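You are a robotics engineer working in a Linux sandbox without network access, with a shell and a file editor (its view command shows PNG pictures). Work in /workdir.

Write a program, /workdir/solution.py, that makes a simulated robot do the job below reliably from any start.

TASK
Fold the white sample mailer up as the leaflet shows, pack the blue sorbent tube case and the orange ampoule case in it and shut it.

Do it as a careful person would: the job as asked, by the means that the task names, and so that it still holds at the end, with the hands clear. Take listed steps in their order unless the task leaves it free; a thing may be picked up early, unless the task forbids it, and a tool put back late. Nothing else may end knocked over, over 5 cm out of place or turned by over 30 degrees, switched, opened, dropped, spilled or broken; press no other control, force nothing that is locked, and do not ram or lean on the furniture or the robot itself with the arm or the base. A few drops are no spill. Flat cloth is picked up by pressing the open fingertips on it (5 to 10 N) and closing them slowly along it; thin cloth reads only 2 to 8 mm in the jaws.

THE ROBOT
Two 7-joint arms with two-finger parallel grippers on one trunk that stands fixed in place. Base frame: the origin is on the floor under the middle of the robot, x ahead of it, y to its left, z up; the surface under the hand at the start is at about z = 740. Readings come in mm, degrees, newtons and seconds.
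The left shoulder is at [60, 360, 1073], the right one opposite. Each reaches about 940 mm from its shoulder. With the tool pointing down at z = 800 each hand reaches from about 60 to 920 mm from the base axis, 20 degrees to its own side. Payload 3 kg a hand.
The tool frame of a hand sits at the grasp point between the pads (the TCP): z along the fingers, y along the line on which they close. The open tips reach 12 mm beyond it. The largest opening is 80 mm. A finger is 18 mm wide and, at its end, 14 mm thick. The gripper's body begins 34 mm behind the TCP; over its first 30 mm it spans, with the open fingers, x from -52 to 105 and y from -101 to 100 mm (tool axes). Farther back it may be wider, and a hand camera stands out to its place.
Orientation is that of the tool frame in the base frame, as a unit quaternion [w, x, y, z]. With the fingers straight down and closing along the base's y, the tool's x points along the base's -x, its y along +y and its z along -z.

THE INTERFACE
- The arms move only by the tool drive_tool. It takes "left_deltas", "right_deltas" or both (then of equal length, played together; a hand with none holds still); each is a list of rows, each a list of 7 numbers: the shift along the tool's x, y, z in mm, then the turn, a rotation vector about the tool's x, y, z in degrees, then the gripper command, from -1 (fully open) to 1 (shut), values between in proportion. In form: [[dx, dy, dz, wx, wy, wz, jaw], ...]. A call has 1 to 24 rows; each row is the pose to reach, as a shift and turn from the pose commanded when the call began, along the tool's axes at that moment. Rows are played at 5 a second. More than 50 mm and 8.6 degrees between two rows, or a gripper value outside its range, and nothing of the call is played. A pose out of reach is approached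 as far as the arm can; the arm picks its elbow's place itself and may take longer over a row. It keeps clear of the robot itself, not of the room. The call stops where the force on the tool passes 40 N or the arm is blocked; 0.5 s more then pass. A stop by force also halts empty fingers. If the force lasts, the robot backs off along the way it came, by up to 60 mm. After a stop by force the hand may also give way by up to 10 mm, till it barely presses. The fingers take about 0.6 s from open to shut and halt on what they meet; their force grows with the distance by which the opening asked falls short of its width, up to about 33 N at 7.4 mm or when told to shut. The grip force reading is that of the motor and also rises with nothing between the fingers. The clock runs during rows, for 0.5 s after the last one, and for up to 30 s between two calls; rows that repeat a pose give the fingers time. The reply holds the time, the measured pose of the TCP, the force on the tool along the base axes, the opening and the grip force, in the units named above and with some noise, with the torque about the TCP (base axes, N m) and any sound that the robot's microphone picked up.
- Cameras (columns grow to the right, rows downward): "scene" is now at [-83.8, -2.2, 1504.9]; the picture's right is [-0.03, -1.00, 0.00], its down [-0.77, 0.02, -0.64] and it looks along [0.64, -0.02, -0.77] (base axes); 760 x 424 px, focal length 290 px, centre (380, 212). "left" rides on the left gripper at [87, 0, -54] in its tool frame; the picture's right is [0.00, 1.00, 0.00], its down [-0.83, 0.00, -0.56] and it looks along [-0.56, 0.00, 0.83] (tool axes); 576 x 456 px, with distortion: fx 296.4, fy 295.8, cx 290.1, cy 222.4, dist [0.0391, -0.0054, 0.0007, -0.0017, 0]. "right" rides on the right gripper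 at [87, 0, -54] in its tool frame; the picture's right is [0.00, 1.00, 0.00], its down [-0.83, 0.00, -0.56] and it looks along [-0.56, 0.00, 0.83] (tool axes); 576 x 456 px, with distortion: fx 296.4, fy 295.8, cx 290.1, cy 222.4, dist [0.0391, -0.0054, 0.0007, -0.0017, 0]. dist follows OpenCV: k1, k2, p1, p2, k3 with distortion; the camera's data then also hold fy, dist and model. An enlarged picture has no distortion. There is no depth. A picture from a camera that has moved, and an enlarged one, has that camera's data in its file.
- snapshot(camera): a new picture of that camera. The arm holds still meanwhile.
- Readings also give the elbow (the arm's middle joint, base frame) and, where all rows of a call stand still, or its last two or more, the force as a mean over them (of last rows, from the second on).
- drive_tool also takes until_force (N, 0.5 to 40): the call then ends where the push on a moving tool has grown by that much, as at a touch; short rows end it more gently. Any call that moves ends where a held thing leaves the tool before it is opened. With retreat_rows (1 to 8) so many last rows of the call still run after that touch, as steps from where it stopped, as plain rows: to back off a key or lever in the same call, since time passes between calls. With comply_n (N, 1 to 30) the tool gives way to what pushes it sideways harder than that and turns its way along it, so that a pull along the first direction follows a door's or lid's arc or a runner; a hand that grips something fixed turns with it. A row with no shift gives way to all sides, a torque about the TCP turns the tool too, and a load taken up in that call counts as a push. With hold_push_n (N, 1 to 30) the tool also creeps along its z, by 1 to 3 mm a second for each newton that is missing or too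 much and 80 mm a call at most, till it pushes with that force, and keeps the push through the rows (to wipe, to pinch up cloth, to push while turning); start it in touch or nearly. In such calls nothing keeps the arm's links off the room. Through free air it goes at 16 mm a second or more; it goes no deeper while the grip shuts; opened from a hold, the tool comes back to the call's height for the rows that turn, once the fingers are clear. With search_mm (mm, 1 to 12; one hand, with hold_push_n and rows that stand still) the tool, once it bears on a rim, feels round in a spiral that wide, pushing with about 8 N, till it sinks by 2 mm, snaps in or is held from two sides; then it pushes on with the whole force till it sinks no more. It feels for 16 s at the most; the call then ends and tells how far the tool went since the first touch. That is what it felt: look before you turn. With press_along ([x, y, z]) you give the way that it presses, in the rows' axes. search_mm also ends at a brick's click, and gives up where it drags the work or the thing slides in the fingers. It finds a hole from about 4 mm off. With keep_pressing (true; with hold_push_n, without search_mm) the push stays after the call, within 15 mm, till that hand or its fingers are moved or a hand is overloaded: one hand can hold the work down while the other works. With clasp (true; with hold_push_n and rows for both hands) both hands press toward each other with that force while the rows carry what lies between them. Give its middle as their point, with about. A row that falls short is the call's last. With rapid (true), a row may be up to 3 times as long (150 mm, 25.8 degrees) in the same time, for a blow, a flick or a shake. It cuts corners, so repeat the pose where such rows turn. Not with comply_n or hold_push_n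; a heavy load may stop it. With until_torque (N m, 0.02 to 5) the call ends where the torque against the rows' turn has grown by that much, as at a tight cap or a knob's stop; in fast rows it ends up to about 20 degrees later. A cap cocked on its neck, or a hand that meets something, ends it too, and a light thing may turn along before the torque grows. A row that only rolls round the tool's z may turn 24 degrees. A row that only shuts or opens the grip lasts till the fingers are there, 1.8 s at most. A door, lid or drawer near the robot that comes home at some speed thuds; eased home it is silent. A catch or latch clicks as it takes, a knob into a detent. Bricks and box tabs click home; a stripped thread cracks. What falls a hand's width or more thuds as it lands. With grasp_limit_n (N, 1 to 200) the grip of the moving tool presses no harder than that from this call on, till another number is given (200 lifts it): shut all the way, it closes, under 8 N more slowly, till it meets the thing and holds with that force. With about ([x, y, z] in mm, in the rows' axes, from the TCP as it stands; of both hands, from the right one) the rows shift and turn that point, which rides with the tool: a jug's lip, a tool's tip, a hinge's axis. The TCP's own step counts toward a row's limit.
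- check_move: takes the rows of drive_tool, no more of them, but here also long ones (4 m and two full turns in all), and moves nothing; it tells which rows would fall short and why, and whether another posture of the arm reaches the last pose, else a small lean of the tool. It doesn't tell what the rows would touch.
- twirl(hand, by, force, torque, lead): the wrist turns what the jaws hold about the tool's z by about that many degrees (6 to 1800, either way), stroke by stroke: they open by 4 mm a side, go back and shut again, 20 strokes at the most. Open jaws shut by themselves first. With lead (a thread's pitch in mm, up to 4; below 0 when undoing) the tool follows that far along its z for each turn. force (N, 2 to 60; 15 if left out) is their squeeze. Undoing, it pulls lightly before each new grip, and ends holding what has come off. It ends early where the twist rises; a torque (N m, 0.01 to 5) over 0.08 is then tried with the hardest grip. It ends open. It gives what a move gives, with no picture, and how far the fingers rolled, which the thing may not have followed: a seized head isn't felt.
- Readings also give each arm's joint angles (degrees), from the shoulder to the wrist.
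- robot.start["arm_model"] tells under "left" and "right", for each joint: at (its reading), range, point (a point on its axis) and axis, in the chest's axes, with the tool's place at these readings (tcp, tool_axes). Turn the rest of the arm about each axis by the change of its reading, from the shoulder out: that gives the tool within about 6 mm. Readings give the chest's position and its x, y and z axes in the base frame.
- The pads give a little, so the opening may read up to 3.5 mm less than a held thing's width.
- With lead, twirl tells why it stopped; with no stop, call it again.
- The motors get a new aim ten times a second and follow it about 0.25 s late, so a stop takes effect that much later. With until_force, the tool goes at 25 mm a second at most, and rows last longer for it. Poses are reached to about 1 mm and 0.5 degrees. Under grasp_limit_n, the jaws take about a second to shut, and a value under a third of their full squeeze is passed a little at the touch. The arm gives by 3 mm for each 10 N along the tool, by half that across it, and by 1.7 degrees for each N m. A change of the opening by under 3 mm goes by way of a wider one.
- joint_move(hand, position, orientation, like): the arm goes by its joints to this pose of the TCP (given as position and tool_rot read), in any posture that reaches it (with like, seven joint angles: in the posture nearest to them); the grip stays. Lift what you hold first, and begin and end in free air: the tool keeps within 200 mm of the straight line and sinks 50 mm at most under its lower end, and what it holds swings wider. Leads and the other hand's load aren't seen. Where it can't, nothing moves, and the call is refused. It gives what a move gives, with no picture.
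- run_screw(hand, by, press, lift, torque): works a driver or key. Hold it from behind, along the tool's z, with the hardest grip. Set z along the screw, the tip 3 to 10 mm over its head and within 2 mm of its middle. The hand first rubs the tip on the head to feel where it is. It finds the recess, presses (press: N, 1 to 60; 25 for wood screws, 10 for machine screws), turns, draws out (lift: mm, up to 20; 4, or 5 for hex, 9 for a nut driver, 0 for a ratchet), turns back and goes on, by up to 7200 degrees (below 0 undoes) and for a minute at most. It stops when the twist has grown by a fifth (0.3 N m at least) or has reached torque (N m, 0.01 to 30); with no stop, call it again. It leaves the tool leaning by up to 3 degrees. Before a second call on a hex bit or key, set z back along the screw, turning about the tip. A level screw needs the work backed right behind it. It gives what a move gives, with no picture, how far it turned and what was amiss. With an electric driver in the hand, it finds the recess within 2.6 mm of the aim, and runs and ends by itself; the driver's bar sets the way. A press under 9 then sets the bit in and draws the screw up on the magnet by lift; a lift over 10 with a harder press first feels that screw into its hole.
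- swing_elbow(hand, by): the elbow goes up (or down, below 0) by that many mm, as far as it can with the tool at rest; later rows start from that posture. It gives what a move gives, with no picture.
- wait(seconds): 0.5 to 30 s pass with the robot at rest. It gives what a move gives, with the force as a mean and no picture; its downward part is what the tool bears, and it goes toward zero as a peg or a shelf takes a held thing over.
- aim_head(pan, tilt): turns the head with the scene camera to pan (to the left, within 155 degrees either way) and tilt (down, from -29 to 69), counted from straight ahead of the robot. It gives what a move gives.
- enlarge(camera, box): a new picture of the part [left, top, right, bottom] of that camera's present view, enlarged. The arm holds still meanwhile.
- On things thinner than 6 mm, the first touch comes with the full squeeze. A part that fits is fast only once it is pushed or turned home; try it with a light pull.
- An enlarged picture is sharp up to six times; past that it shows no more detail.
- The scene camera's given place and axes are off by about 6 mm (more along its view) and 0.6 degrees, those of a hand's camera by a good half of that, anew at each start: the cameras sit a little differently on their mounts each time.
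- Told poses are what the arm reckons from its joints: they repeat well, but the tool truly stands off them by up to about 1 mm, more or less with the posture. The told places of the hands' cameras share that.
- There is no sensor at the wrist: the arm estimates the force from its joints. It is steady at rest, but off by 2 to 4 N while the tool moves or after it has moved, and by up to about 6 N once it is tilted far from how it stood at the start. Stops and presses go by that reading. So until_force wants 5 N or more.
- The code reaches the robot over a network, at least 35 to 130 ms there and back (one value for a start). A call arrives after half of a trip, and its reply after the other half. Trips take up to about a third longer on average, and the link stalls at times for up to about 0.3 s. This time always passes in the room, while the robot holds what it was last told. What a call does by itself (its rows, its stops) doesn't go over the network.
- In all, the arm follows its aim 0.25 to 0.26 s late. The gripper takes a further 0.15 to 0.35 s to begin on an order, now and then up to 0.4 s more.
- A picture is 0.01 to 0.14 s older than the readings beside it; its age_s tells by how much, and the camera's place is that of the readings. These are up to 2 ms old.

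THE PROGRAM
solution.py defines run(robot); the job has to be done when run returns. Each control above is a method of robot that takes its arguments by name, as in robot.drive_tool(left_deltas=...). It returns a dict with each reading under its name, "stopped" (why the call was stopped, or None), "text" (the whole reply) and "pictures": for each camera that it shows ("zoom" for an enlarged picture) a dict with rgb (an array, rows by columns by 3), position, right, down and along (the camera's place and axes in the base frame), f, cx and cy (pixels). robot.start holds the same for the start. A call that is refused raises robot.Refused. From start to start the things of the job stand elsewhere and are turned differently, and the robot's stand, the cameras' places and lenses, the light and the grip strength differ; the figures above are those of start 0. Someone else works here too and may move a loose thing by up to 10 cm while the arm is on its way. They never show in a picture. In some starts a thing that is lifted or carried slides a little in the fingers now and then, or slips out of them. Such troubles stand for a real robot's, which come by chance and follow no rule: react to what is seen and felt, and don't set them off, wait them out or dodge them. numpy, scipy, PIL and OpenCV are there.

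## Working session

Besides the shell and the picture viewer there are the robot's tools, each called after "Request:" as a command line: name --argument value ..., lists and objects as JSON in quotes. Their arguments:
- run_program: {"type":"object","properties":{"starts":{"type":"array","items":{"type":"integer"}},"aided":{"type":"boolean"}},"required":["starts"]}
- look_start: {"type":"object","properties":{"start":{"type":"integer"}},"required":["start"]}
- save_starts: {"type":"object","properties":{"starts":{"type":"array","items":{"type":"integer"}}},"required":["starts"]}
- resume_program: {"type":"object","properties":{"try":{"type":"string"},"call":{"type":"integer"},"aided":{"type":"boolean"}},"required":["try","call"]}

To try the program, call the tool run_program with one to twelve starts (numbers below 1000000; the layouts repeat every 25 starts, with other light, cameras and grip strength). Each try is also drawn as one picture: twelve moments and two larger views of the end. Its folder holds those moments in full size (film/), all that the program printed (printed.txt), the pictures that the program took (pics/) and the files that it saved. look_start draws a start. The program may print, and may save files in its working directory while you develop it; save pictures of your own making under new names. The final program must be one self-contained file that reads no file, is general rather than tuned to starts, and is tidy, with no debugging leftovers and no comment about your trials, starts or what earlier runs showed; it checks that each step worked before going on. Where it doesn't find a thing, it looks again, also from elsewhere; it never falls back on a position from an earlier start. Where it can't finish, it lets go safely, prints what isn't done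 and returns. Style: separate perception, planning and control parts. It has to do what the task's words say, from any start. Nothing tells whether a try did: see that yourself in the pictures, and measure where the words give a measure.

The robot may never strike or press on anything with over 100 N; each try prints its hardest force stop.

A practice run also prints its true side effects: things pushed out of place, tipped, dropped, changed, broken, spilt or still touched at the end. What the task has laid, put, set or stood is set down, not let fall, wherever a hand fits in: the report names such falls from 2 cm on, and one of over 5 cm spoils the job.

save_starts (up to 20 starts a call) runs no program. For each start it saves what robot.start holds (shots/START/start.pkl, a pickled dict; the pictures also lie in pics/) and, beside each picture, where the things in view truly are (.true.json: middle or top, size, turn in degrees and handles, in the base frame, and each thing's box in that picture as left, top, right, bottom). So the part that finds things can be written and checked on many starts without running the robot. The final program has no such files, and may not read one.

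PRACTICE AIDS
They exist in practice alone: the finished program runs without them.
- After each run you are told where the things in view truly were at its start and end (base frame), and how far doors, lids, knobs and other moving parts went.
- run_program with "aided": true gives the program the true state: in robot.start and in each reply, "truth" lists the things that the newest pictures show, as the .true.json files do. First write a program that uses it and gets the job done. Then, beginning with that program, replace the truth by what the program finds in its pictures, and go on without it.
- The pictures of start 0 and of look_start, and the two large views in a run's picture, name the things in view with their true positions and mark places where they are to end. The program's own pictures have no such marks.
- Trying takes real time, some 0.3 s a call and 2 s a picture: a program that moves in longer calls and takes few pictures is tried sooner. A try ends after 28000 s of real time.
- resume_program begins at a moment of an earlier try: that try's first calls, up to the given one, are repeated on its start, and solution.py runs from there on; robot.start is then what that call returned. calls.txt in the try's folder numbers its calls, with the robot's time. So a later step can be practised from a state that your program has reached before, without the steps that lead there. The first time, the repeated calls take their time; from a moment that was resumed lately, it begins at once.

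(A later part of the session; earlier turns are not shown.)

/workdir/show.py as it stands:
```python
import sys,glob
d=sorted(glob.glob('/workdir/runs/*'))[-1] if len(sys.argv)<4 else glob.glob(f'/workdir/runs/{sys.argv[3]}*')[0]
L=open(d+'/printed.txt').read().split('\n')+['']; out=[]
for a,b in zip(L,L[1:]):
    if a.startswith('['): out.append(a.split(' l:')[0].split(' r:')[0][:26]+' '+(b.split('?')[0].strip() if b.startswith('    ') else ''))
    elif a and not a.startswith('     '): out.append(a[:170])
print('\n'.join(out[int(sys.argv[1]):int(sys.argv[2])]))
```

```bash
cd /workdir && ls && cat src/a_base.py src/c_hands.py
```

```text
dev
last.sh
mk.sh
mont.py
ov.png
pics
runs
shots
show.py
solution.py
src
start0
v.png
v2.png
vis.py
import re

import numpy as np
import cv2
from scipy.spatial.transform import Rotation

HANDS = ('left', 'right')
X, Y, Z = np.eye(3)
DOWN = np.diag([-1.0, 1.0, -1.0])


class Trouble(Exception):
    """A step could not be done."""


def vec(*parts):
    return np.array(parts, float)


def sind(angle):
    return np.sin(np.radians(angle))


def cosd(angle):
    return np.cos(np.radians(angle))


def wrap(angle, middle=0.0):
    return (angle - middle + 180.0) % 360.0 - 180.0 + middle


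def turn(axis, angle):
    return cv2.Rodrigues(np.asarray(axis, float) * np.radians(angle))[0]


def other(hand):
    return 'left' if hand == 'right' else 'right'


def attitude(heading, lean=0.0, roll=0.0):
    """Fingers down, camera toward `heading`; lean tips the wrist toward the camera, roll toward +y."""
    return turn(Z, heading - 180.0) @ DOWN @ turn(Y, -lean) @ turn(X, roll)


def attitude_angles(R):
    heading, lean, roll = Rotation.from_matrix(R @ DOWN).as_euler('ZYX', degrees=True)
    return vec(heading + 180.0, -lean, -roll)


class Frame:
    """A frame that lies on the table: origin (x, y, z), turned by yaw."""

    def __init__(self, x, y, yaw, z=740.0):
        self.o, self.yaw, self.R = vec(x, y, z), float(yaw), turn(Z, yaw)

    def world(self, p):
        return self.o + np.asarray(p, float) @ self.R.T

    def local(self, p):
        return (np.asarray(p, float) - self.o) @ self.R

    def moved(self, u=0.0, v=0.0, z=0.0, yaw=0.0):
        o = self.world((u, v, z))
        return Frame(o[0], o[1], self.yaw + yaw, o[2])

    def toward(self, goal, part):
        o = self.o + (goal.o - self.o) * part
        return Frame(o[0], o[1], self.yaw + (goal.yaw - self.yaw) * part, o[2])

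    def pose(self, point, R, gap, spot=(0.0, 0.0, 12.0)):
        """The pose that brings `spot` of the tool to `point`, with attitude R in this frame."""
        R = self.R @ R
        return Pose(self.world(point) - R @ np.asarray(spot, float), R, gap)


class Pose:
    """Where a hand is: TCP, orientation and finger gap."""

    def __init__(self, p, R, gap):
        self.p, self.R, self.gap = np.asarray(p, float), R, float(gap)

    def shifted(self, by):
        return Pose(self.p + by, self.R, self.gap)

    def backed(self, distance):
        return self.shifted(-distance * self.R[:, 2])

    def swung(self, pivot, axis, angle):
        R = turn(axis, angle)
        return Pose(pivot + R @ (self.p - pivot), R @ self.R, self.gap)

    def opened(self, gap):
        return Pose(self.p, self.R, gap)


SHOULDER = {'left': vec(60, 360, 1073), 'right': vec(60, -360, 1073)}
REST = {'left': Pose((430, 330, 1040), DOWN, 80), 'right': Pose((430, -480, 1040), DOWN, 80)}
TRAVEL_Z = 1010.0


def between(start, end, step=45.0, swing=8.0):
    """Rows on the straight way from one pose to another."""
    spin = Rotation.from_matrix(start.R.T @ end.R).as_rotvec()
    count = int(max(1, np.ceil(np.linalg.norm(end.p - start.p) / step),
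                    np.ceil(np.degrees(np.linalg.norm(spin)) / swing)))
    return [Pose(start.p + (end.p - start.p) * k / count,
                 start.R @ Rotation.from_rotvec(spin * k / count).as_matrix(), end.gap)
            for k in range(1, count + 1)]


def wrist_angles(hand, pose):
    """Heading, lean and roll, with the heading counted within the range of the wrist."""
    angles = attitude_angles(pose.R)
    reach = pose.p - 200.0 * pose.R[:, 2] - SHOULDER[hand]
    middle = 180.0 + np.degrees(np.arctan2(reach[1], reach[0])) + (45.0 if hand == 'right' else -45.0)
    angles[0] = wrap(angles[0], middle)
    return angles


class Hands:
    """Drives the arms through lists of poses and keeps track of what was commanded."""

    def __init__(self, robot):
        self.robot, self.reply = robot, robot.start
        self.at = {hand: self.measured(hand) for hand in HANDS}

    def measured(self, hand):
        w, x, y, z = self.reply[hand + '_tool_rot']
        return Pose(self.reply[hand + '_position'], Rotation.from_quat([x, y, z, w]).as_matrix(),
                    min(80.0, self.reply[hand + '_finger_gap']))

    def force(self, hand):
        return np.array(self.reply[hand + '_force'], float)

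    def gap(self, hand):
        return self.reply[hand + '_finger_gap']

    def play(self, paths, **options):
        """Plays rows for one or both hands; tells whether they ran to their end."""
        count = max(len(rows) for rows in paths.values())
        paths = {hand: rows + rows[-1:] * (count - len(rows)) for hand, rows in paths.items()}
        for first in range(0, count, 24):
            part = {hand: rows[first:first + 24] for hand, rows in paths.items()}
            deltas = {hand + '_deltas': [self._delta(self.at[hand], row) for row in rows]
                      for hand, rows in part.items()}
            self.reply = self.robot.drive_tool(**deltas, **options)
            whole = True
            for hand, rows in part.items():
                self.at[hand] = rows[-1]
                if self.reply['stopped'] or f'{hand} hand out of reach' in self.reply['text']:
                    self.at[hand] = self.measured(hand).opened(rows[-1].gap)
                    whole = False
            if not whole:
                return False
        return True

    @staticmethod
    def _delta(start, row):
        spin = Rotation.from_matrix(start.R.T @ row.R).as_rotvec(degrees=True)
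        jaw = np.clip(1.0 - row.gap / 40.0, -1.0, 1.0)
        return [float(value) for value in (*(start.R.T @ (row.p - start.p)), *spin, jaw)]

    def rows(self, hand, poses, step=45.0, swing=8.0):
        rows, last = [], self.at[hand]
        for pose in poses:
            rows += between(last, pose, step, swing)
            last = pose
        return rows

    def move(self, hand, *poses, step=45.0, swing=8.0):
        rows = self.rows(hand, poses, step, swing)
        while rows:
            part, rows = rows[:24], rows[24:]
            if not self.play({hand: part}):
                stop = re.search(r'row (\d+).*held thing left', self.reply['stopped'] or '')
                if not stop:
                    raise Trouble(f'the {hand} arm was stopped ({self.reply["stopped"] or "out of reach"})')
                rows = self.rows(hand, part[int(stop.group(1)):] + rows, step, swing)

    def grip(self, hand, gap):
        self.move(hand, *[self.at[hand].opened(gap)] * 4)
        return self.gap(hand)

    def wait(self, seconds):
        self.reply = self.robot.wait(seconds=seconds)

    def route(self, hand, goal, height=TRAVEL_Z):
        """Up, across and down to `goal`, turning the way that the wrist allows."""
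        start = self.at[hand]
        high = start.shifted(Z * max(0.0, height - start.p[2]))
        over = goal.shifted(Z * max(0.0, height - goal.p[2]))
        first, last = wrist_angles(hand, high), wrist_angles(hand, over)
        knots = [(high.p, first), (over.p, last)]
        if np.linalg.norm(over.p - high.p) > 200:
            knots[1:1] = [(high.p + (over.p - high.p) * part, (first + (last - first) * spin) * vec(1, 0, 0))
                          for part, spin in ((0.2, 0.1), (0.8, 0.9))]
        across = []
        for (p0, a0), (p1, a1) in zip(knots, knots[1:]):
            count = int(max(1, np.ceil(np.linalg.norm(p1 - p0) / 45.0), np.ceil(np.linalg.norm(a1 - a0) / 7.5)))
            across += [Pose(p0 + (p1 - p0) * k / count, attitude(*(a0 + (a1 - a0) * k / count)), goal.gap)
                       for k in range(1, count + 1)]
        return [high, *across, goal]

    def travel(self, hand, goal, height=TRAVEL_Z):
        self.move(hand, *self.route(hand, goal, height))

    def rest(self, hand):
        self.travel(hand, REST[hand])
```

```bash
cd /workdir && cat src/d_moves.py && cat src/x_dev.py && cat dev/e1.py && cat mk.sh
```

```text
CARD = 2.8
TIP = 8.9
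SLOT_U = 86.75


def slot_pose(box, side, way, height, lean=-25.0):
    return box.pose((side * SLOT_U - way * 0.9 * np.sign(lean), 0, height), attitude(90 - 90 * way, lean), 43.5,
                    (np.sign(lean) * TIP, 0, 12))


def slide_blank(hands, hand, box, goal, side, way, lean=-25.0):
    hands.travel(hand, slot_pose(box, side, way, 12, lean), 900)
    hands.move(hand, slot_pose(box, side, way, -2, lean), step=4)
    count = int(max(abs(goal.yaw - box.yaw) / 5, np.linalg.norm(goal.o - box.o) / 10)) + 1
    hands.move(hand, *[slot_pose(box.toward(goal, k / count), side, way, -2, lean) for k in range(1, count + 1)])
    hands.move(hand, slot_pose(goal, side, way, 10, lean), step=5)


def floor_pose(box, v, lean, height):
    """Open fingers on the floor panel, leaning toward +v."""
    return box.pose((0, v, height), attitude(90, lean), 80, (TIP, 0, 12))


def press_floor(hands, hand, box, v, lean):
    hands.travel(hand, floor_pose(box, v, lean, 12), 900)
    hands.move(hand, floor_pose(box, v, lean, -9), step=4)


def edge_pose(box, length, u, angle, inset, thick, depth, lean, roll=0.0, twist=0.0):
    """A fingertip at the free edge of the flap that hinges at v = -54, raised by `angle`."""
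    reach, under = length - inset, CARD / 2 - thick
    point = (u, -54 - reach * cosd(angle) - under * sind(angle), CARD / 2 + reach * sind(angle) - under * cosd(angle))
    pose = box.pose(point, attitude(-90, lean, roll) @ turn(Z, twist), 40, (-TIP, -u, 12 - depth))
    return Pose(pose.p, pose.R @ turn(Z, 180), 40) if length > 100 else pose


def walk_under(hands, hand, box, length, push):
    """One finger rubs the edge up, the other steps under it and leans in."""
    def step(u, rise, depth, lean, roll, twist):
        return edge_pose(box, length, u, rise * 58.5 / length, push, min(rise / 7, 2), depth, lean, roll, twist)
    start = edge_pose(box, length, 34, 0, -8, 0, 0, 0, 0, -3)
    hands.travel(hand, start.shifted(Z * 12), 900)
    hands.move(hand, start, step=4)
    hands.note('down', box)
    hands.move(hand, step(34, 0, 0, 0, 0, -3), step=2)
    hands.note('push', box)
    hands.move(hand, *[step(34, rise, 0, 0, 0.85 * rise, -3) for rise in (1, 3, 5, 7)])
    hands.note('lift', box)
    hands.move(hand, step(34, 7, 0, 0, 6, -1.5), step(34, 7, 0, 0, 6, 0))
    hands.move(hand, step(-34, 7, 7.1, 0, 6, 1.5), step(-34, 7, 7.1, 0, 6, 3))
    hands.move(hand, *[step(-34, rise, 7.1, lean, roll, twist)
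                 for rise, lean, roll, twist in ((8, 3, 3, 3), (10, 8, 0, 3), (13, 14, 0, 1.5), (16, 20, 0, 0))])
    hands.note('lean', box)
    return 16 * 58.5 / length


def raise_front(hands, box):
    def arc(*angles):
        return [edge_pose(box, 58.5, 0, a, 8, 0, 0, 20) for a in angles]
    press_floor(hands, 'right', box, 10, 20)
    box = hands.see(box)
    start = walk_under(hands, 'left', box, 58.5, 3)
    away = edge_pose(box, 58.5, 0, 45, -8, 0, 8, 20)
    hands.move('left', *[edge_pose(box, 58.5, -34, a, 2, 2, 7.1, 20) for a in np.arange(start + 4, 61, 5)],
               *arc(*range(70, 106, 5), 90, 75), away)
    hands.move('right', hands.at['right'].shifted(Z * 15), step=5)
    hands.move('right', floor_pose(box, 95, 15, 12))
    hands.move('right', floor_pose(box, 95, 15, -4), step=4)
    hands.note('second hold', box, True)
    hands.move('left', edge_pose(box, 58.5, -34, 50, 2, 2, 7.1, 20), edge_pose(box, 58.5, -34, 60, 2, 2, 7.1, 20),
               *arc(*range(70, 146, 5)))
    hands.wait(8)
    hands.note('145', box, True)
    hands.move('left', *arc(*range(135, 74, -10)), arc(70)[0].shifted(box.R @ vec(0, -15, 30)))
    hands.move('right', hands.at['right'].shifted(Z * 15), step=5)
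    hands.note('front up', box, True)


def flap_pose(box, side, height):
    return box.pose((side * 178, 0, height), attitude(90 - 90 * side, 20), 60, (TIP, 0, 12))


def lid_push_pose(box, angle, reach=198.0):
    point = (0, 54 + reach * cosd(angle) + 1.4 * sind(angle), CARD / 2 + reach * sind(angle) - 1.4 * cosd(angle))
    return box.pose(point, attitude(-90, -np.clip(105 - angle, 28, 58)), 40, (TIP, 0, 12))


def crease_back(hands, box):
    hands.move('right', *[lid_push_pose(box, a) for a in range(114, 131, 4)],
               *[lid_push_pose(box, 130 + (198 - reach) / 20, reach) for reach in range(190, 69, -10)])
    hands.note('slid', box, True)
    hands.move('right', *[lid_push_pose(box, a, 70) for a in range(138, 153, 2)])
    hands.note('152', box, True)
    hands.wait(20)
    hands.note('held', box, True)
    hands.move('right', *[lid_push_pose(box, a, 70 + (152 - a) * 2.7) for a in range(150, 104, -5)],
               *[lid_push_pose(box, a) for a in range(100, 79, -5)])
    hands.move('left', hands.at['left'].shifted(Z * 15), step=5)
    hands.note('back up', box, True)


def raise_back(hands, box):
    back = box.moved(yaw=180)
    hands.travel('right', edge_pose(back, 215.5, 0, 0, -8, 0, 0, 0).shifted(Z * 120), 880)
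    press_floor(hands, 'left', back, 10, 15)
    box = hands.see(box)
    back = box.moved(yaw=180)
    start = walk_under(hands, 'right', back, 215.5, 2.0)
    hands.move('right', *[edge_pose(back, 215.5, -34, a, 1, 1, 7.1, lean)
                          for a, lean in zip(np.linspace(start, 10, 7)[1:], np.linspace(20, 58, 7)[1:])])
    hands.note('leaning', box, True)
    hands.move('right', edge_pose(back, 215.5, -34, 10, 1, 1, 22, 58), step=4)
    hands.note('under', box, True)
    for part in (range(11, 36, 3), range(39, 80, 4)):
        hands.move('right', *[lid_push_pose(box, a, np.interp(a, (10, 35), (195, 198))) for a in part])
        hands.note(part[-1], box, True)
    hands.move('right', *[lid_push_pose(box, a) for a in range(71, 22, -8)])
    hands.move('left', hands.at['left'].shifted(Z * 15), step=5)
    hands.note('free', box, True)
    hands.travel('left', flap_pose(box, 1, 12), 880)
    hands.move('left', flap_pose(box, 1, -6), step=4)
    hands.note('held', box, True)
    hands.move('right', *[lid_push_pose(box, a) for a in range(29, 112, 4)])
    crease_back(hands, box)


SIDE = {'left': -1, 'right': 1}
STAND = 88.0


def sided(hand, heading, lean=0.0, roll=0.0):
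    """An attitude given for the right hand, mirrored for the left."""
    return attitude(heading, lean, roll) if hand == 'right' else attitude(180 - heading, lean, -roll)


def touch_pose(box, point, normal, R, gap=0.0, finger=0):
    """The foremost corner of the shut tips, or of one finger, at `point` of a face with this normal."""
    half, into = vec(TIP, 7.0 if finger else 14.0, 0), -normal @ R
    spot = half * np.tanh(3 * into)
    spot += into * (np.abs(into) @ half - into @ spot) + vec(0, finger * (gap / 2 + 7), 12)
    return box.pose(point + normal * CARD / 2, R, gap, spot)


def wall_pose(box, hand, gap, stand=STAND, u=60.0, lean=20.0, reach=33.0):
    """Fingers astride the front wall, on the hand's own side."""
    point = (SIDE[hand] * u, -54 - reach * cosd(stand), CARD / 2 + reach * sind(stand))
    return box.pose(point, turn(X, 90 - stand) @ sided(hand, 0, lean), gap)


def pinch_front(hands, hand, box, **place):
    hands.travel(hand, wall_pose(box, hand, 36, **place).shifted(Z * 50), 990)
    hands.move(hand, wall_pose(box, hand, 36, **place), step=15)
    shut_on_wall(hands, hand)


def shut_on_wall(hands, hand):
    if not 1.0 < hands.grip(hand, 0) < 6.0:
        raise Trouble('the front wall is not in the fingers')


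def hold_front(hands, hand, box):
    pinch_front(hands, hand, box)
    hands.move(hand, wall_pose(box.moved(z=-2), hand, 0))


def carry(hands, hand, box, goal):
    place = dict(u=-30.0, lean=0.0)
    pinch_front(hands, hand, box, **place)
    count = int(max(abs(goal.yaw - box.yaw) / 5, np.linalg.norm(goal.o - box.o) / 12)) + 1
    frames = [box.toward(goal, k / count) for k in range(count + 1)]
    hands.move(hand, *[wall_pose(frame.moved(z=1), hand, 0, **place) for frame in frames], wall_pose(goal, hand, 0, **place))
    hands.grip(hand, 30)
    hands.move(hand, wall_pose(goal, hand, 30), step=25, swing=5)
    shut_on_wall(hands, hand)
    hands.move(hand, wall_pose(goal.moved(z=-2), hand, 0))


def let_go(hands, hand):
    hands.move(hand, hands.at[hand].shifted(Z * 2))
    hands.grip(hand, 30)
    hands.move(hand, hands.at[hand].shifted(Z * 60), step=15)


def stand_off(hands, hand, box):
    """Up out of the box and out to the side, where the hand can turn clear of the lid."""
    here, R = box.local(hands.at[hand].p), hands.at[hand].R
    up = vec(here[0], min(here[1], -20), max(here[2], 100))
    hands.move(hand, *[Pose(box.world(p), R, hands.at[hand].gap) for p in (up, vec(SIDE[hand] * 200, -20, 140))])


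def ear_pose(box, hand, wall, stand, angle, R, height, gap=0.0, reach=35.0):
    """The shut tips on the outside of an ear of the front (-1) or back (1) wall."""
    side, tilt = SIDE[hand], turn(X, wall * (stand - 90))
    point = vec(side * 90, wall * 54, CARD / 2) + tilt @ vec(side * reach * cosd(angle), -wall * reach * sind(angle), height)
    return touch_pose(box, point, tilt @ vec(side * sind(angle), wall * cosd(angle), 0), R, gap, side if gap else 0)


def fold_front_ear(hands, hand, box):
    def arc(angles):
        return [ear_pose(box, hand, -1, STAND, a, sided(hand, 270, 0, -15), height=30) for a in angles]
    hands.travel(hand, arc([-25])[0], 900)
    hands.move(hand, *arc(range(-10, 151, 10)))
    hands.note('ear', box, True)
    hands.wait(8)
    hands.move(hand, *arc(range(135, 74, -15)))
    stand_off(hands, hand, box)
    hands.note('front ear', box, True)


def fold_back_ear(hands, hand, box):
    def beside(angles):
        return [ear_pose(box, hand, 1, 88, a, sided(hand, 180, -54, np.interp(a, (-20, 40), (-10, 0))), 33,
                         np.interp(a, (-10, 50), (80, 32)), np.interp(a, (-45, -10), (42, 35))) for a in angles]

    def above(angles):
        return [ear_pose(box, hand, 1, 85, a, sided(hand, np.interp(a, (80, 120), (268, 260)),
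                                                    np.interp(a, (30, 100), (32, 18)),
                                                    np.interp(a, (80, 150), (-8, -1))), 36) for a in angles]
    out = box.R @ vec(SIDE[hand], 0, 0)
    first = beside([-45])[0]
    hands.travel(hand, first.shifted(45 * out), 880)
    hands.move(hand, first, step=15)
    hands.move(hand, *beside(range(-30, 91, 10)))
    hands.note('beside', box, True)
    hands.move(hand, *beside(range(75, 29, -15)))
    hands.move(hand, hands.at[hand].shifted(60 * out))
    hands.note('free', box, True)
    stand_off(hands, hand, box)
    first = above([28])[0]
    hands.travel(hand, first.shifted(60 * out + box.R @ vec(0, -50, 50)), 880)
    hands.move(hand, first.shifted(box.R @ vec(0, -50, 50)), first.shifted(Z * 35), first, step=15)
    hands.note('behind', box, True)
    hands.move(hand, *above(range(40, 151, 10)))
    hands.note('above', box, True)
    hands.wait(8)
    hands.move(hand, *above(range(135, 74, -15)))
    hands.move(hand, hands.at[hand].shifted(box.R @ vec(0, -30, 50)))
    hands.note('back ear', box, True)


def right_back_wall(hands, hand, box):
    """Presses the back ear down, which pulls the back wall upright."""
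    def on_ear(stand, above=0.0):
        point = vec(SIDE[hand] * 91, 54, CARD / 2) + turn(X, stand - 90) @ vec(0, -38, 47.5 + above)
        return box.pose(point, sided(hand, 270, 20), 0, (0, 0, 12))
    hands.move(hand, on_ear(82, 25), on_ear(82, 4), step=15)
    hands.move(hand, *[on_ear(stand) for stand in (84, 87, 90, 92, 92)])
    hands.note('righted', box, True)
    hands.move(hand, on_ear(90, 4), on_ear(90, 12), on_ear(90, 12).shifted(box.R @ vec(0, -20, 40)), step=10)
    hands.note('off', box, True)
    stand_off(hands, hand, box)


def side_pose(box, hand, angle, R, gap=0.0, reach=105.0):
    """The tips under a side flap that is raised by `angle`."""
    side = SIDE[hand]
    point = vec(side * (93.2 + reach * cosd(angle)), 0, CARD / 2 + reach * sind(angle))
    return touch_pose(box, point, vec(side * sind(angle), 0, -cosd(angle)), R, gap, 0)


def roll_pose(box, hand, angle, roll, gap, reach=40.0):
    """The inner fingertip on an inner wall that has been rolled over by `angle`."""
    side = SIDE[hand]
    normal = vec(side * cosd(angle), 0, sind(angle))
    point = vec(side * (89.8 - reach * sind(angle)), 0, 58 + reach * cosd(angle)) + 3.45 * normal
    return touch_pose(box, point, normal, sided(hand, 270, 0, roll), gap, side)


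def astride_pose(box, hand, gap, height, roll=0.0, outer=95.5):
    """The outer pad at the outer wall."""
    side = SIDE[hand]
    return box.pose((side * outer, 0, height), sided(hand, 270, 0, roll), gap, (0, -side * gap / 2, 12))


def fold_side(hands, hand, box):
    side, holder = SIDE[hand], other(hand)
    held = hands.at[holder]
    low = box.pose((side * 200, 0, 12), sided(hand, 180, -48), 0)
    out = box.R @ vec(side, 0, 0)
    hands.travel(hand, low.shifted(45 * out + 10 * Z), 900)
    tipped = (held.shifted(Z * 2).swung(box.world((0, 54, 0)), box.R[:, 0], -4)
              .swung(box.world((-side * 219, 0, 0)), box.R[:, 1], -side * 6))
    hands.move(holder, tipped, step=10, swing=3)
    hands.move(hand, low, step=15)
    hands.note('under', box, True)
    hands.move(holder, held, step=10, swing=3)
    hands.note('down', box, True)
    beside = sided(hand, 180, -48)
    hands.move(hand, *[side_pose(box, hand, a, beside) for a in range(14, 63, 6)])
    hands.note('62', box, True)
    hands.move(hand, *[side_pose(box, hand, 62, beside @ turn(Z, -side * spin)) for spin in range(6, 91, 7)])
    hands.note('spun', box, True)
    hands.move(hand, *[side_pose(box, hand, a, sided(hand, 270, 0, np.interp(a, (62, 90), (-48, -35)))) for a in range(66, 91, 6)])
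    hands.note('90', box, True)
    hands.move(hand, *[roll_pose(box, hand, a, np.interp(a, (0, 90), (-35, -15)), 0, np.interp(a, (0, 90), (45, 40)))
                       for a in range(10, 51, 10)])
    hands.note('50', box, True)
    hands.move(hand, *[roll_pose(box, hand, 50, -24, gap, 42) for gap in (10, 20, 30, 40, 44, 44)])
    hands.move(hand, *[roll_pose(box, hand, a, np.interp(a, (0, 90), (-35, -15)), 44, 40) for a in range(60, 91, 10)])
    hands.note('flat', box, True)
    hands.move(hand, astride_pose(box, hand, 44, 40, -10, 98), astride_pose(box, hand, 44, 22, 0, 96.5), step=5, swing=3)
    hands.note('down', box, True)
    hands.move(hand, *[astride_pose(box, hand, gap, 17) for gap in (36, 28, 20, 20)])
    hands.note('20', box, True)
    hands.move(hand, *[astride_pose(box, hand, gap, 17, 0, 94.8) for gap in (14, 9, 9, 9)])
    hands.note('9', box, True)
    hands.move(hand, *[astride_pose(box, hand, 9, z, 0, 94.8) for z in (14, 11, 8, 8)])
    hands.note('pressed', box, True)
    hands.grip(hand, 0)
    hands.note('shut', box, True)
    hands.grip(hand, 34)
    hands.note('open', box, True)
    hands.move(hand, hands.at[hand].shifted(Z * 70), step=15)
    hands.note('side', box, True)
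    stand_off(hands, hand, box)


np.set_printoptions(precision=1, suppress=True, linewidth=200)
SH={'front wall':'F','back wall':'B','lid':'L','tuck flap':'T','left front ear':'lfe','right front ear':'rfe','left back ear':'lbe','right back ear':'rbe','left outer wall':'lo','left wall top':'lt','left inner wall':'li','right outer wall':'ro','right wall top':'rt','right inner wall':'ri','left lid wing':'lw','right lid wing':'rw'}
class Spy:
    def __init__(s,robot): s.r=robot; s.start=robot.start; s.n=0; s.log=[]; s.Refused=robot.Refused; s.t=0
    def __getattr__(s,name):
        def call(**kw):
            r=getattr(s.r,name)(**kw); s.n+=1; s.t=r.get('t',s.t)
            if name in('drive_tool','wait'):
                s.log.append({k:v for k,v in r.items() if k not in('truth','pictures')}|{'n':s.n})
                for l in r['text'].split('\n'):
                    if l and not l.startswith(('t:','left_','right_','chest','head','left joints allow','right joints allow','stops so')): print('   >',s.n,l[:200])
            return r
        return call
class Dev(Hands):
    known={}
    def look(s,box,zoom=True,cam='scene'):
        if zoom and cam=='scene':
            c=s.robot.start['pictures']['scene'] if 'scene' in (s.robot.start.get('pictures') or {}) else None
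            if c is None:
                if not hasattr(s,'c0'): s.c0=s.robot.snapshot(camera='scene')['pictures']['scene']
                c=s.c0
            d=box.o+Z*60-c['position']; z=d@c['along']; x,y=c['cx']+c['f']*(d@c['right'])/z,c['cy']+c['f']*(d@c['down'])/z
            r=s.robot.enlarge(camera='scene',box=[int(x-85),int(y-60),int(x+85),int(y+50)])
        else: r=s.robot.snapshot(camera=cam)
        s.T={t['name'].replace('white sample mailer ',''):t for t in (r.get('truth') or [])}
        s.known.update({v:s.T[k]['now'] for k,v in SH.items() if k in s.T})
        return s.T
    def frame(s,box):
        T=s.T; m=T.get('white sample mailer')
        if not m: return box
        yaws=[m['yaw']]; 
        for k,a in(('front wall',180),('back wall',0),('right outer wall',90),('left outer wall',-90),('lid',0),('right inner wall',90),('left inner wall',-90)):
            if k in T: yaws+=[wrap(np.degrees(np.arctan2(T[k]['axis'][1],T[k]['axis'][0]))+a,m['yaw'])]*2
        yaw=np.mean(yaws); R=turn(Z,yaw); C=[vec(*m['centre'])]
        for k,p in(('front wall',(0,-54,0)),('back wall',(0,54,0)),('right outer wall',(93.2,0,0)),('left outer wall',(-93.2,0,0))):
            if k in T: C.append(vec(*T[k]['pivot'])-R@vec(*p))
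        c=np.mean(C,0); return Frame(c[0],c[1],wrap(yaw,box.yaw))
    def see(s,box):
        s.look(box); return s.frame(box)
    def note(s,tag,box,look=False,cam='scene'):
        t=f"[{s.robot.n}] {tag} t={s.robot.t:.0f} "+' '.join(f"{h[0]}:e{(s.measured(h).p-s.at[h].p)@box.R} F{s.force(h)@box.R} g{s.gap(h):.1f}" for h in HANDS if s.at[h].p[2]<1000)
        if look:
            T=s.look(box,cam=cam); m=T.get('white sample mailer'); f=s.frame(box)
            t+=f"\n      box {box.local(f.o)[:2]} {f.yaw-box.yaw:.1f} z{m['centre'][2]-741:.0f} tilt{m['tilt']} " if m else '\n      box unseen '
            t+=' '.join(f"{v}={T[k]['now']:.0f}" for k,v in SH.items() if k in T and abs(T[k]['now'])>=1)+' ?'+','.join(v for k,v in SH.items() if k not in T)
        print(t)
def run(robot):
    import pickle
    H=Dev(Spy(robot))
    try: job(H)
    except Trouble as e:
        print('TROUBLE',e); H.note('trouble',getattr(H,'B',Frame(580,-200,-90)),True)
    pickle.dump(H.robot.log,open('log.pkl','wb'))
def job(H):
    H.at['left'].gap=60; H.at['right'].gap=40
    H.B=B=H.see(Frame(620,-160,-193))
    H.at['left']=H.at['left'].shifted(-Z*8.6)
    crease_back(H,B)
    H.rest('left'); H.rest('right')
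    B=H.see(B)
    H.B=S=Frame(600,-200,-90)
    carry(H,'left',B,S)
    H.note('carried',S,True)
    A=H.robot.ang=dict(F=88,B=89,rbe=-22,lbe=-22); H.robot.B=S
    fold_front_ear(H,'right',S); A['rfe']=90
    fold_back_ear(H,'right',S); A['rbe']=90
    hold_front(H,'right',S)
    let_go(H,'left')
    H.note('changed',S,True)
    fold_front_ear(H,'left',S); A['lfe']=90
    fold_back_ear(H,'left',S); A['lbe']=90
    H.robot.skip=('lo','lt','li','lfe','lbe')
    right_back_wall(H,'left',S)
    fold_side(H,'left',S)
    H.rest('left')
    H.note('end',S,True)
#!/bin/bash
cd /workdir/src; cat a_base.py c_hands.py d_moves.py x_dev.py ../dev/e1.py > ../solution.py
```

Request:
resume_program --try "032_start0" --call 54 --aided true

```text
start 0: the program ran to its end; ended at 336 s after 120 calls; force stops 0; side effects: sample mailer front is still touched; picture: runs/038_start0/film.png
truly, at the start (base frame, mm): white sample mailer middle [546.0, -134.0, 741.0], turned -93.0 degrees; blue sorbent tube case middle [584.0, 268.0, 752.0], turned 52.0 degrees; white sample mailer inside top [550.0, -134.0, 743.0], turned -93.0 degrees; orange ampoule case middle [650.0, 215.0, 752.0], turned 52.0 degrees; grey post tray middle [617.0, 242.0, 744.0], turned 52.0 degrees; white sample mailer right back ear middle [621.0, -252.0, 741.0], turned to 0.0 degrees (shut 90.0, open 0.0); white sample mailer right outer wall middle [538.0, -257.0, 741.0], turned to -0.0 degrees (shut 90.0, open 0.0); white sample mailer right wall top middle [536.0, -290.0, 741.0], turned to 0.0 degrees (shut 90.0, open 0.0); white sample mailer right lid wing middle [705.0, -247.0, 741.0], turned to 0.0 degrees (shut 90.0, open 0.0); white sample mailer right inner wall middle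 [534.0, -322.0, 741.0], turned to 0.0 degrees (shut 90.0, open 0.0); white sample mailer back wall middle [629.0, -139.0, 741.0], turned to -0.0 degrees (shut 90.0, open 0.0); white sample mailer left inner wall middle [557.0, 54.0, 741.0], turned to 0.0 degrees (shut 90.0, open 0.0); white sample mailer right front ear middle [457.0, -242.0, 741.0], turned to -0.0 degrees (shut 90.0, open 0.0); white sample mailer lid middle [711.0, -144.0, 741.0], turned to -0.0 degrees (shut 90.0, open 0.0); white sample mailer left wall top middle [555.0, 22.0, 741.0], turned to 0.0 degrees (shut 90.0, open 0.0); white sample mailer front wall middle [462.0, -129.0, 741.0], turned to 0.0 degrees (shut 90.0, open 0.0)
truly, at the end (base frame, mm): white sample mailer middle [599.0, -200.0, 742.0], turned -90.0 degrees; blue sorbent tube case middle [584.0, 268.0, 752.0], turned 52.0 degrees; white sample mailer inside top [603.0, -200.0, 743.0], turned -90.0 degrees; orange ampoule case middle [650.0, 215.0, 752.0], turned 52.0 degrees; white sample mailer right front ear middle [569.0, -291.0, 770.0], turned to 86.7 degrees (shut 90.0, open 0.0); white sample mailer front wall middle [545.0, -200.0, 771.0], turned to 88.3 degrees (shut 90.0, open 0.0); white sample mailer right outer wall middle [600.0, -323.0, 742.0], turned to 0.6 degrees (shut 90.0, open 0.0); white sample mailer right back ear middle [632.0, -292.0, 771.0], turned to 84.7 degrees (shut 90.0, open 0.0); white sample mailer right wall top middle [600.0, -356.0, 742.0], turned to 1.0 degrees (shut 90.0, open 0.0); white sample mailer back wall middle [656.0, -200.0, 771.0], turned to 85.8 degrees (shut 90.0, open 0.0); white sample mailer right inner wall middle [600.0, -388.0, 743.0], turned to 0.6 degrees (shut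 90.0, open 0.0); white sample mailer right lid wing middle [662.0, -303.0, 853.0], turned to -0.3 degrees (shut 90.0, open 0.0); white sample mailer lid middle [661.0, -200.0, 853.0], turned to 0.1 degrees (shut 90.0, open 0.0); white sample mailer left front ear middle [568.0, -110.0, 770.0], turned to 89.5 degrees (shut 90.0, open 0.0); white sample mailer left inner wall middle [599.0, -113.0, 773.0], turned to 102.7 degrees (shut 90.0, open 0.0); white sample mailer left wall top middle [599.0, -110.0, 801.0], turned to 76.4 degrees (shut 90.0, open 0.0)
truly, parts that move: white sample mailer right back ear turns from 90 (shut) to 0 (open) degrees: 0 at the start, -30 to 147.7 on the way, 84.7 at the end; white sample mailer right outer wall turns from 90 (shut) to 0 (open) degrees: -0 at the start, -0.4 to 3.5 on the way, 0.6 at the end; white sample mailer right wall top turns from 90 (shut) to 0 (open) degrees: 0 at the start, -0.6 to 1 on the way, 1 at the end; white sample mailer right lid wing turns from 90 (shut) to 0 (open) degrees: 0 at the start, -0.3 to 0.1 on the way, -0.3 at the end; white sample mailer right inner wall turns from 90 (shut) to 0 (open) degrees: 0 at the start, 0 to 0.8 on the way, 0.6 at the end; white sample mailer back wall turns from 90 (shut) to 0 (open) degrees: -0 at the start, -0 to 148.6 on the way, 85.8 at the end; white sample mailer left inner wall turns from 90 (shut) to 0 (open) degrees: 0 at the start, 0 to 109.5 on the way, 102.7 at the end; white sample mailer right front ear turns from 90 (shut) to 0 (open) degrees: -0 at the start, -0.9 to 150 on the way, 86.7 at the end
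1.8 3.9] g2.8
      box [-0.2  0. ] 0.0 z1 tilt0 F=88 B=85 lfe=88 rfe=87 lbe=85 rbe=85 lo=56 lt=8 li=7 rt=1 ?L,T
[95] spun t=309 l:e[ 0.4 -0.5  0.3] F[-1.4  1.   1.8] g0.0 r:e[ 0.7 -0.6  1.2] F[ 1.5 -0.5  2.9] g2.8
      box [-0.6 -0.8] 0.5 z3 tilt2 F=91 B=85 lfe=88 rfe=87 lbe=85 rbe=85 lo=58 lt=5 li=4 rt=1 ?L,T
[97] 90 t=311 l:e[ 0.5 -0.6 -0.3] F[-2.   0.4  0.8] g0.0 r:e[ 0.7 -0.5  1.2] F[0.4 0.9 3.3] g2.8
      box [-0.4 -0.2] 0.5 z2 tilt1 F=90 B=85 lfe=89 rfe=87 lbe=89 rbe=85 lo=87 lt=5 li=4 rt=1 ?T,rw
[99] 50 t=313 l:e[-0.4 -0.2 -0. ] F[-2.7  1.   0.5] g0.0 r:e[ 1.2 -0.6  1.2] F[1.6 0.5 3. ] g2.8
      box [ 0.2 -0. ] 0.0 z1 tilt0 F=88 B=85 lfe=90 rfe=87 lbe=90 rbe=85 lo=90 lt=39 li=12 rt=1 ?T,rw
[102] flat t=316 l:e[ 0.3 -0.8  0.1] F[-0.9  0.   0.7] g44.2 r:e[ 0.8 -0.5  1.2] F[-0.3  0.1  3.4] g2.8
      box [0. 0.] 0.0 z0 tilt0 F=88 B=84 lfe=90 rfe=87 lbe=90 rbe=85 lo=90 lt=80 li=10 rt=1 ?T,rw
[104] down t=319 l:e[ 0.8 -1.1  0. ] F[ 1.6 -0.   1.6] g44.3 r:e[ 0.5 -0.7  1.2] F[0.1 2.4 1.3] g2.8
      box [-0.6 -0.2] 0.5 z0 tilt0 F=88 B=85 lfe=89 rfe=87 lbe=89 rbe=85 lo=89 lt=96 li=43 rt=1 ?T,rw
[106] 20 t=321 l:e[ 1.5 -0.7  1.5] F[ 1.  -0.1  4.6] g22.6 r:e[ 0.9 -0.8  1.2] F[-0.2  1.1  1.3] g2.8
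      box [-0.4 -1. ] 0.5 z0 tilt0 F=88 B=86 lfe=89 rfe=87 lbe=89 rbe=85 lo=89 lt=92 li=71 rt=1 ?T,rw
[108] 9 t=322 l:e[ 1.1 -0.2  2.9] F[ 0.7 -0.4  6.3] g11.3 r:e[ 0.9 -0.9  1. ] F[0.1 0.9 0.3] g2.8
      box [-0.4 -0.8] 0.0 z0 tilt0 F=88 B=86 lfe=90 rfe=87 lbe=90 rbe=85 lo=90 lt=69 li=109 rt=1 ?T,rw
[110] pressed t=324 l:e[ 0.5  0.5 10. ] F[-4.7 -3.4 20.6] g10.2 r:e[ 0.9 -0.9  1. ] F[0.9 1.3 2.3] g2.8
      box [-0.2 -0.8] 0.0 z0 tilt0 F=88 B=86 lfe=90 rfe=87 lbe=90 rbe=85 lo=90 lt=69 li=110 rt=1 ?T,rw
[112] shut t=326 l:e[0.4 0.7 9.8] F[-6.  -4.7 21.4] g9.1 r:e[ 1.2 -0.8  1. ] F[ 1.   2.7 -0.9] g2.8
      box [-0.  -0.2] 0.0 z0 tilt0 F=88 B=86 lfe=90 rfe=87 lbe=90 rbe=85 lo=90 lt=74 li=106 rt=1 ?T,rw
[114] open t=328 l:e[-0.1  0.6  9.8] F[0.1 1.7 0.4] g34.1 r:e[ 0.7 -0.6  0.9] F[1.  0.7 1.7] g2.8
      box [-0.4 -0.2] 0.0 z1 tilt0 F=88 B=86 lfe=90 rfe=87 lbe=90 rbe=85 lo=90 lt=76 li=104 rt=1 ?T,rw
[116] side t=330 l:e[ 0.5 -0.7 -0.1] F[ 0.2  0.2 -0.5] g34.1 r:e[ 0.9 -0.6  0.9] F[-1.   1.4 -0.4] g2.8
      box [-0.2 -0.2] 0.0 z0 tilt0 F=88 B=86 lfe=90 rfe=87 lbe=90 rbe=85 lo=90 lt=76 li=103 rt=1 ?T,rw
[119] end t=336 r:e[ 0.9 -0.9  0.9] F[-1.8  0.8  1.5] g2.8
      box [-0.2 -0.8] 0.0 z1 tilt0 F=88 B=86 lfe=90 rfe=87 lbe=90 rbe=85 lo=90 lt=76 li=103 rt=1 ?T,lw
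```

```bash
cd /workdir && python3 show.py 0 95 | cut -c1-220; ls runs/038_start0/pics | tail -20
```

```text
[3] slid t=104 box [ 0.1 -0.4] 0.0 z0 tilt0 F=83 B=135 L=4 lbe=-1 rbe=-1
[5] 152 t=107 box [-0.4 -0.9] 0.0 z0 tilt0 F=83 B=145 L=7 lbe=-15 rbe=-15
[7] held t=128 box [-0.4 -0.9] 0.0 z0 tilt0 F=83 B=149 L=4 lbe=-30 rbe=-30
[10] back up t=132 box [-0.4 -2.8] 0.6 z1 tilt0 F=83 B=89 L=2 lbe=-15 rbe=-15
[23] carried t=164 box [0.2 0.2] 0.0 z1 tilt0 F=88 B=84 lbe=-15 rbe=-15
[26] ear t=171 box [-0.6  1. ] 0.0 z0 tilt0 F=87 B=84 rfe=150 lbe=-15 rbe=-15
[30] front ear t=183 box [ 0.2 -0. ] 0.0 z0 tilt0 F=88 B=84 rfe=87 lbe=-15
[34] beside t=192 box [ 0.2 -1. ] -0.5 z1 tilt0 F=88 B=92 rfe=89 lbe=-15 rbe=90 rt=1
[37] free t=195 box [ 0.4 -0.8] 0.0 z1 tilt0 F=88 B=89 rfe=87 lbe=-15 rbe=44 rt=1
[41] behind t=204 box [ 0.2 -0.8] 0.0 z1 tilt0 F=88 B=84 rfe=87 lbe=-15 rbe=44 rt=1
[43] above t=208 box [-1.   0.2] 0.0 z0 tilt0 F=88 B=84 rfe=87 lbe=-14 rbe=148 rt=1
[47] back ear t=219 box [ 0.2 -0.8] 0.0 z1 tilt0 F=88 B=78 rfe=87 lbe=-14 rbe=85 rt=1
[55] changed t=233 box [0. 0.] 0.0 z0 tilt0 F=88 B=78 rfe=87 lbe=-14 rbe=85 rt=1
[58] ear t=241 box [ 0.6 -0. ] 0.0 z1 tilt0 F=88 B=78 lfe=149 rfe=87 lbe=-14 rbe=85 rt=1
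[62] front ear t=253 box [0. 0.] 0.0 z1 tilt0 F=88 B=78 lfe=88 rfe=87 rbe=85 rt=1
[66] beside t=262 box [-0.  -0.2] 0.0 z1 tilt0 F=88 B=92 lfe=90 rfe=87 lbe=90 rbe=85 rt=1
[69] free t=264 box [0. 0.] 0.0 z1 tilt0 F=88 B=88 lfe=88 rfe=87 lbe=44 rbe=85 rt=1
[73] behind t=273 box [0. 0.] 0.0 z0 tilt0 F=88 B=84 lfe=88 rfe=87 lbe=44 rbe=85 rt=1
[75] above t=277 box [0.6 0.2] 0.0 z0 tilt0 F=88 B=84 lfe=88 rfe=87 lbe=146 rbe=85 rt=1
[79] back ear t=288 box [0. 0.] 0.0 z1 tilt0 F=88 B=81 lfe=88 rfe=87 lbe=85 rbe=85
[82] righted t=291 box [0. 0.] 0.0 z0 tilt0 F=88 B=89 lfe=88 rfe=87 lbe=89 rbe=85
[84] off t=294 box [0. 0.] 0.0 z1 tilt0 F=88 B=88 lfe=88 rfe=87 lbe=85 rbe=85
[89] under t=302 box [ 1.8 -1. ] 0.6 z22 tilt12 F=82 B=86 lfe=88 rfe=87 lbe=85 rbe=85 ro=4 rt=1
[91] down t=304 box [0. 0.] 0.0 z1 tilt0 F=88 B=85 lfe=88 rfe=87 lbe=85 rbe=85 lo=10 lt=6 li=6 rt=1
[93] 62 t=306 box [-0.2  0. ] 0.0 z1 tilt0 F=88 B=85 lfe=88 rfe=87 lbe=85 rbe=85 lo=56 lt=8 li=7 rt=1
[95] spun t=309 box [-0.6 -0.8] 0.5 z3 tilt2 F=91 B=85 lfe=88 rfe=87 lbe=85 rbe=85 lo=58 lt=5 li=4 rt=1
[97] 90 t=311 box [-0.4 -0.2] 0.5 z2 tilt1 F=90 B=85 lfe=89 rfe=87 lbe=89 rbe=85 lo=87 lt=5 li=4 rt=1
[99] 50 t=313 box [ 0.2 -0. ] 0.0 z1 tilt0 F=88 B=85 lfe=90 rfe=87 lbe=90 rbe=85 lo=90 lt=39 li=12 rt=1
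[102] flat t=316 box [0. 0.] 0.0 z0 tilt0 F=88 B=84 lfe=90 rfe=87 lbe=90 rbe=85 lo=90 lt=80 li=10 rt=1
[104] down t=319 box [-0.6 -0.2] 0.5 z0 tilt0 F=88 B=85 lfe=89 rfe=87 lbe=89 rbe=85 lo=89 lt=96 li=43 rt=1
[106] 20 t=321 box [-0.4 -1. ] 0.5 z0 tilt0 F=88 B=86 lfe=89 rfe=87 lbe=89 rbe=85 lo=89 lt=92 li=71 rt=1
[108] 9 t=322 box [-0.4 -0.8] 0.0 z0 tilt0 F=88 B=86 lfe=90 rfe=87 lbe=90 rbe=85 lo=90 lt=69 li=109 rt=1
[110] pressed t=324 box [-0.2 -0.8] 0.0 z0 tilt0 F=88 B=86 lfe=90 rfe=87 lbe=90 rbe=85 lo=90 lt=69 li=110 rt=1
[112] shut t=326 box [-0.  -0.2] 0.0 z0 tilt0 F=88 B=86 lfe=90 rfe=87 lbe=90 rbe=85 lo=90 lt=74 li=106 rt=1
[114] open t=328 box [-0.4 -0.2] 0.0 z1 tilt0 F=88 B=86 lfe=90 rfe=87 lbe=90 rbe=85 lo=90 lt=76 li=104 rt=1
[116] side t=330 box [-0.2 -0.2] 0.0 z0 tilt0 F=88 B=86 lfe=90 rfe=87 lbe=90 rbe=85 lo=90 lt=76 li=103 rt=1
[119] end t=336 box [-0.2 -0.8] 0.0 z1 tilt0 F=88 B=86 lfe=90 rfe=87 lbe=90 rbe=85 lo=90 lt=76 li=103 rt=1
188_zoom.json
188_zoom.png
191_zoom.json
191_zoom.png
193_zoom.json
193_zoom.png
196_zoom.json
196_zoom.png
198_zoom.json
198_zoom.png
200_zoom.json
200_zoom.png
202_zoom.json
202_zoom.png
204_zoom.json
204_zoom.png
206_zoom.json
206_zoom.png
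209_zoom.json
209_zoom.png
```

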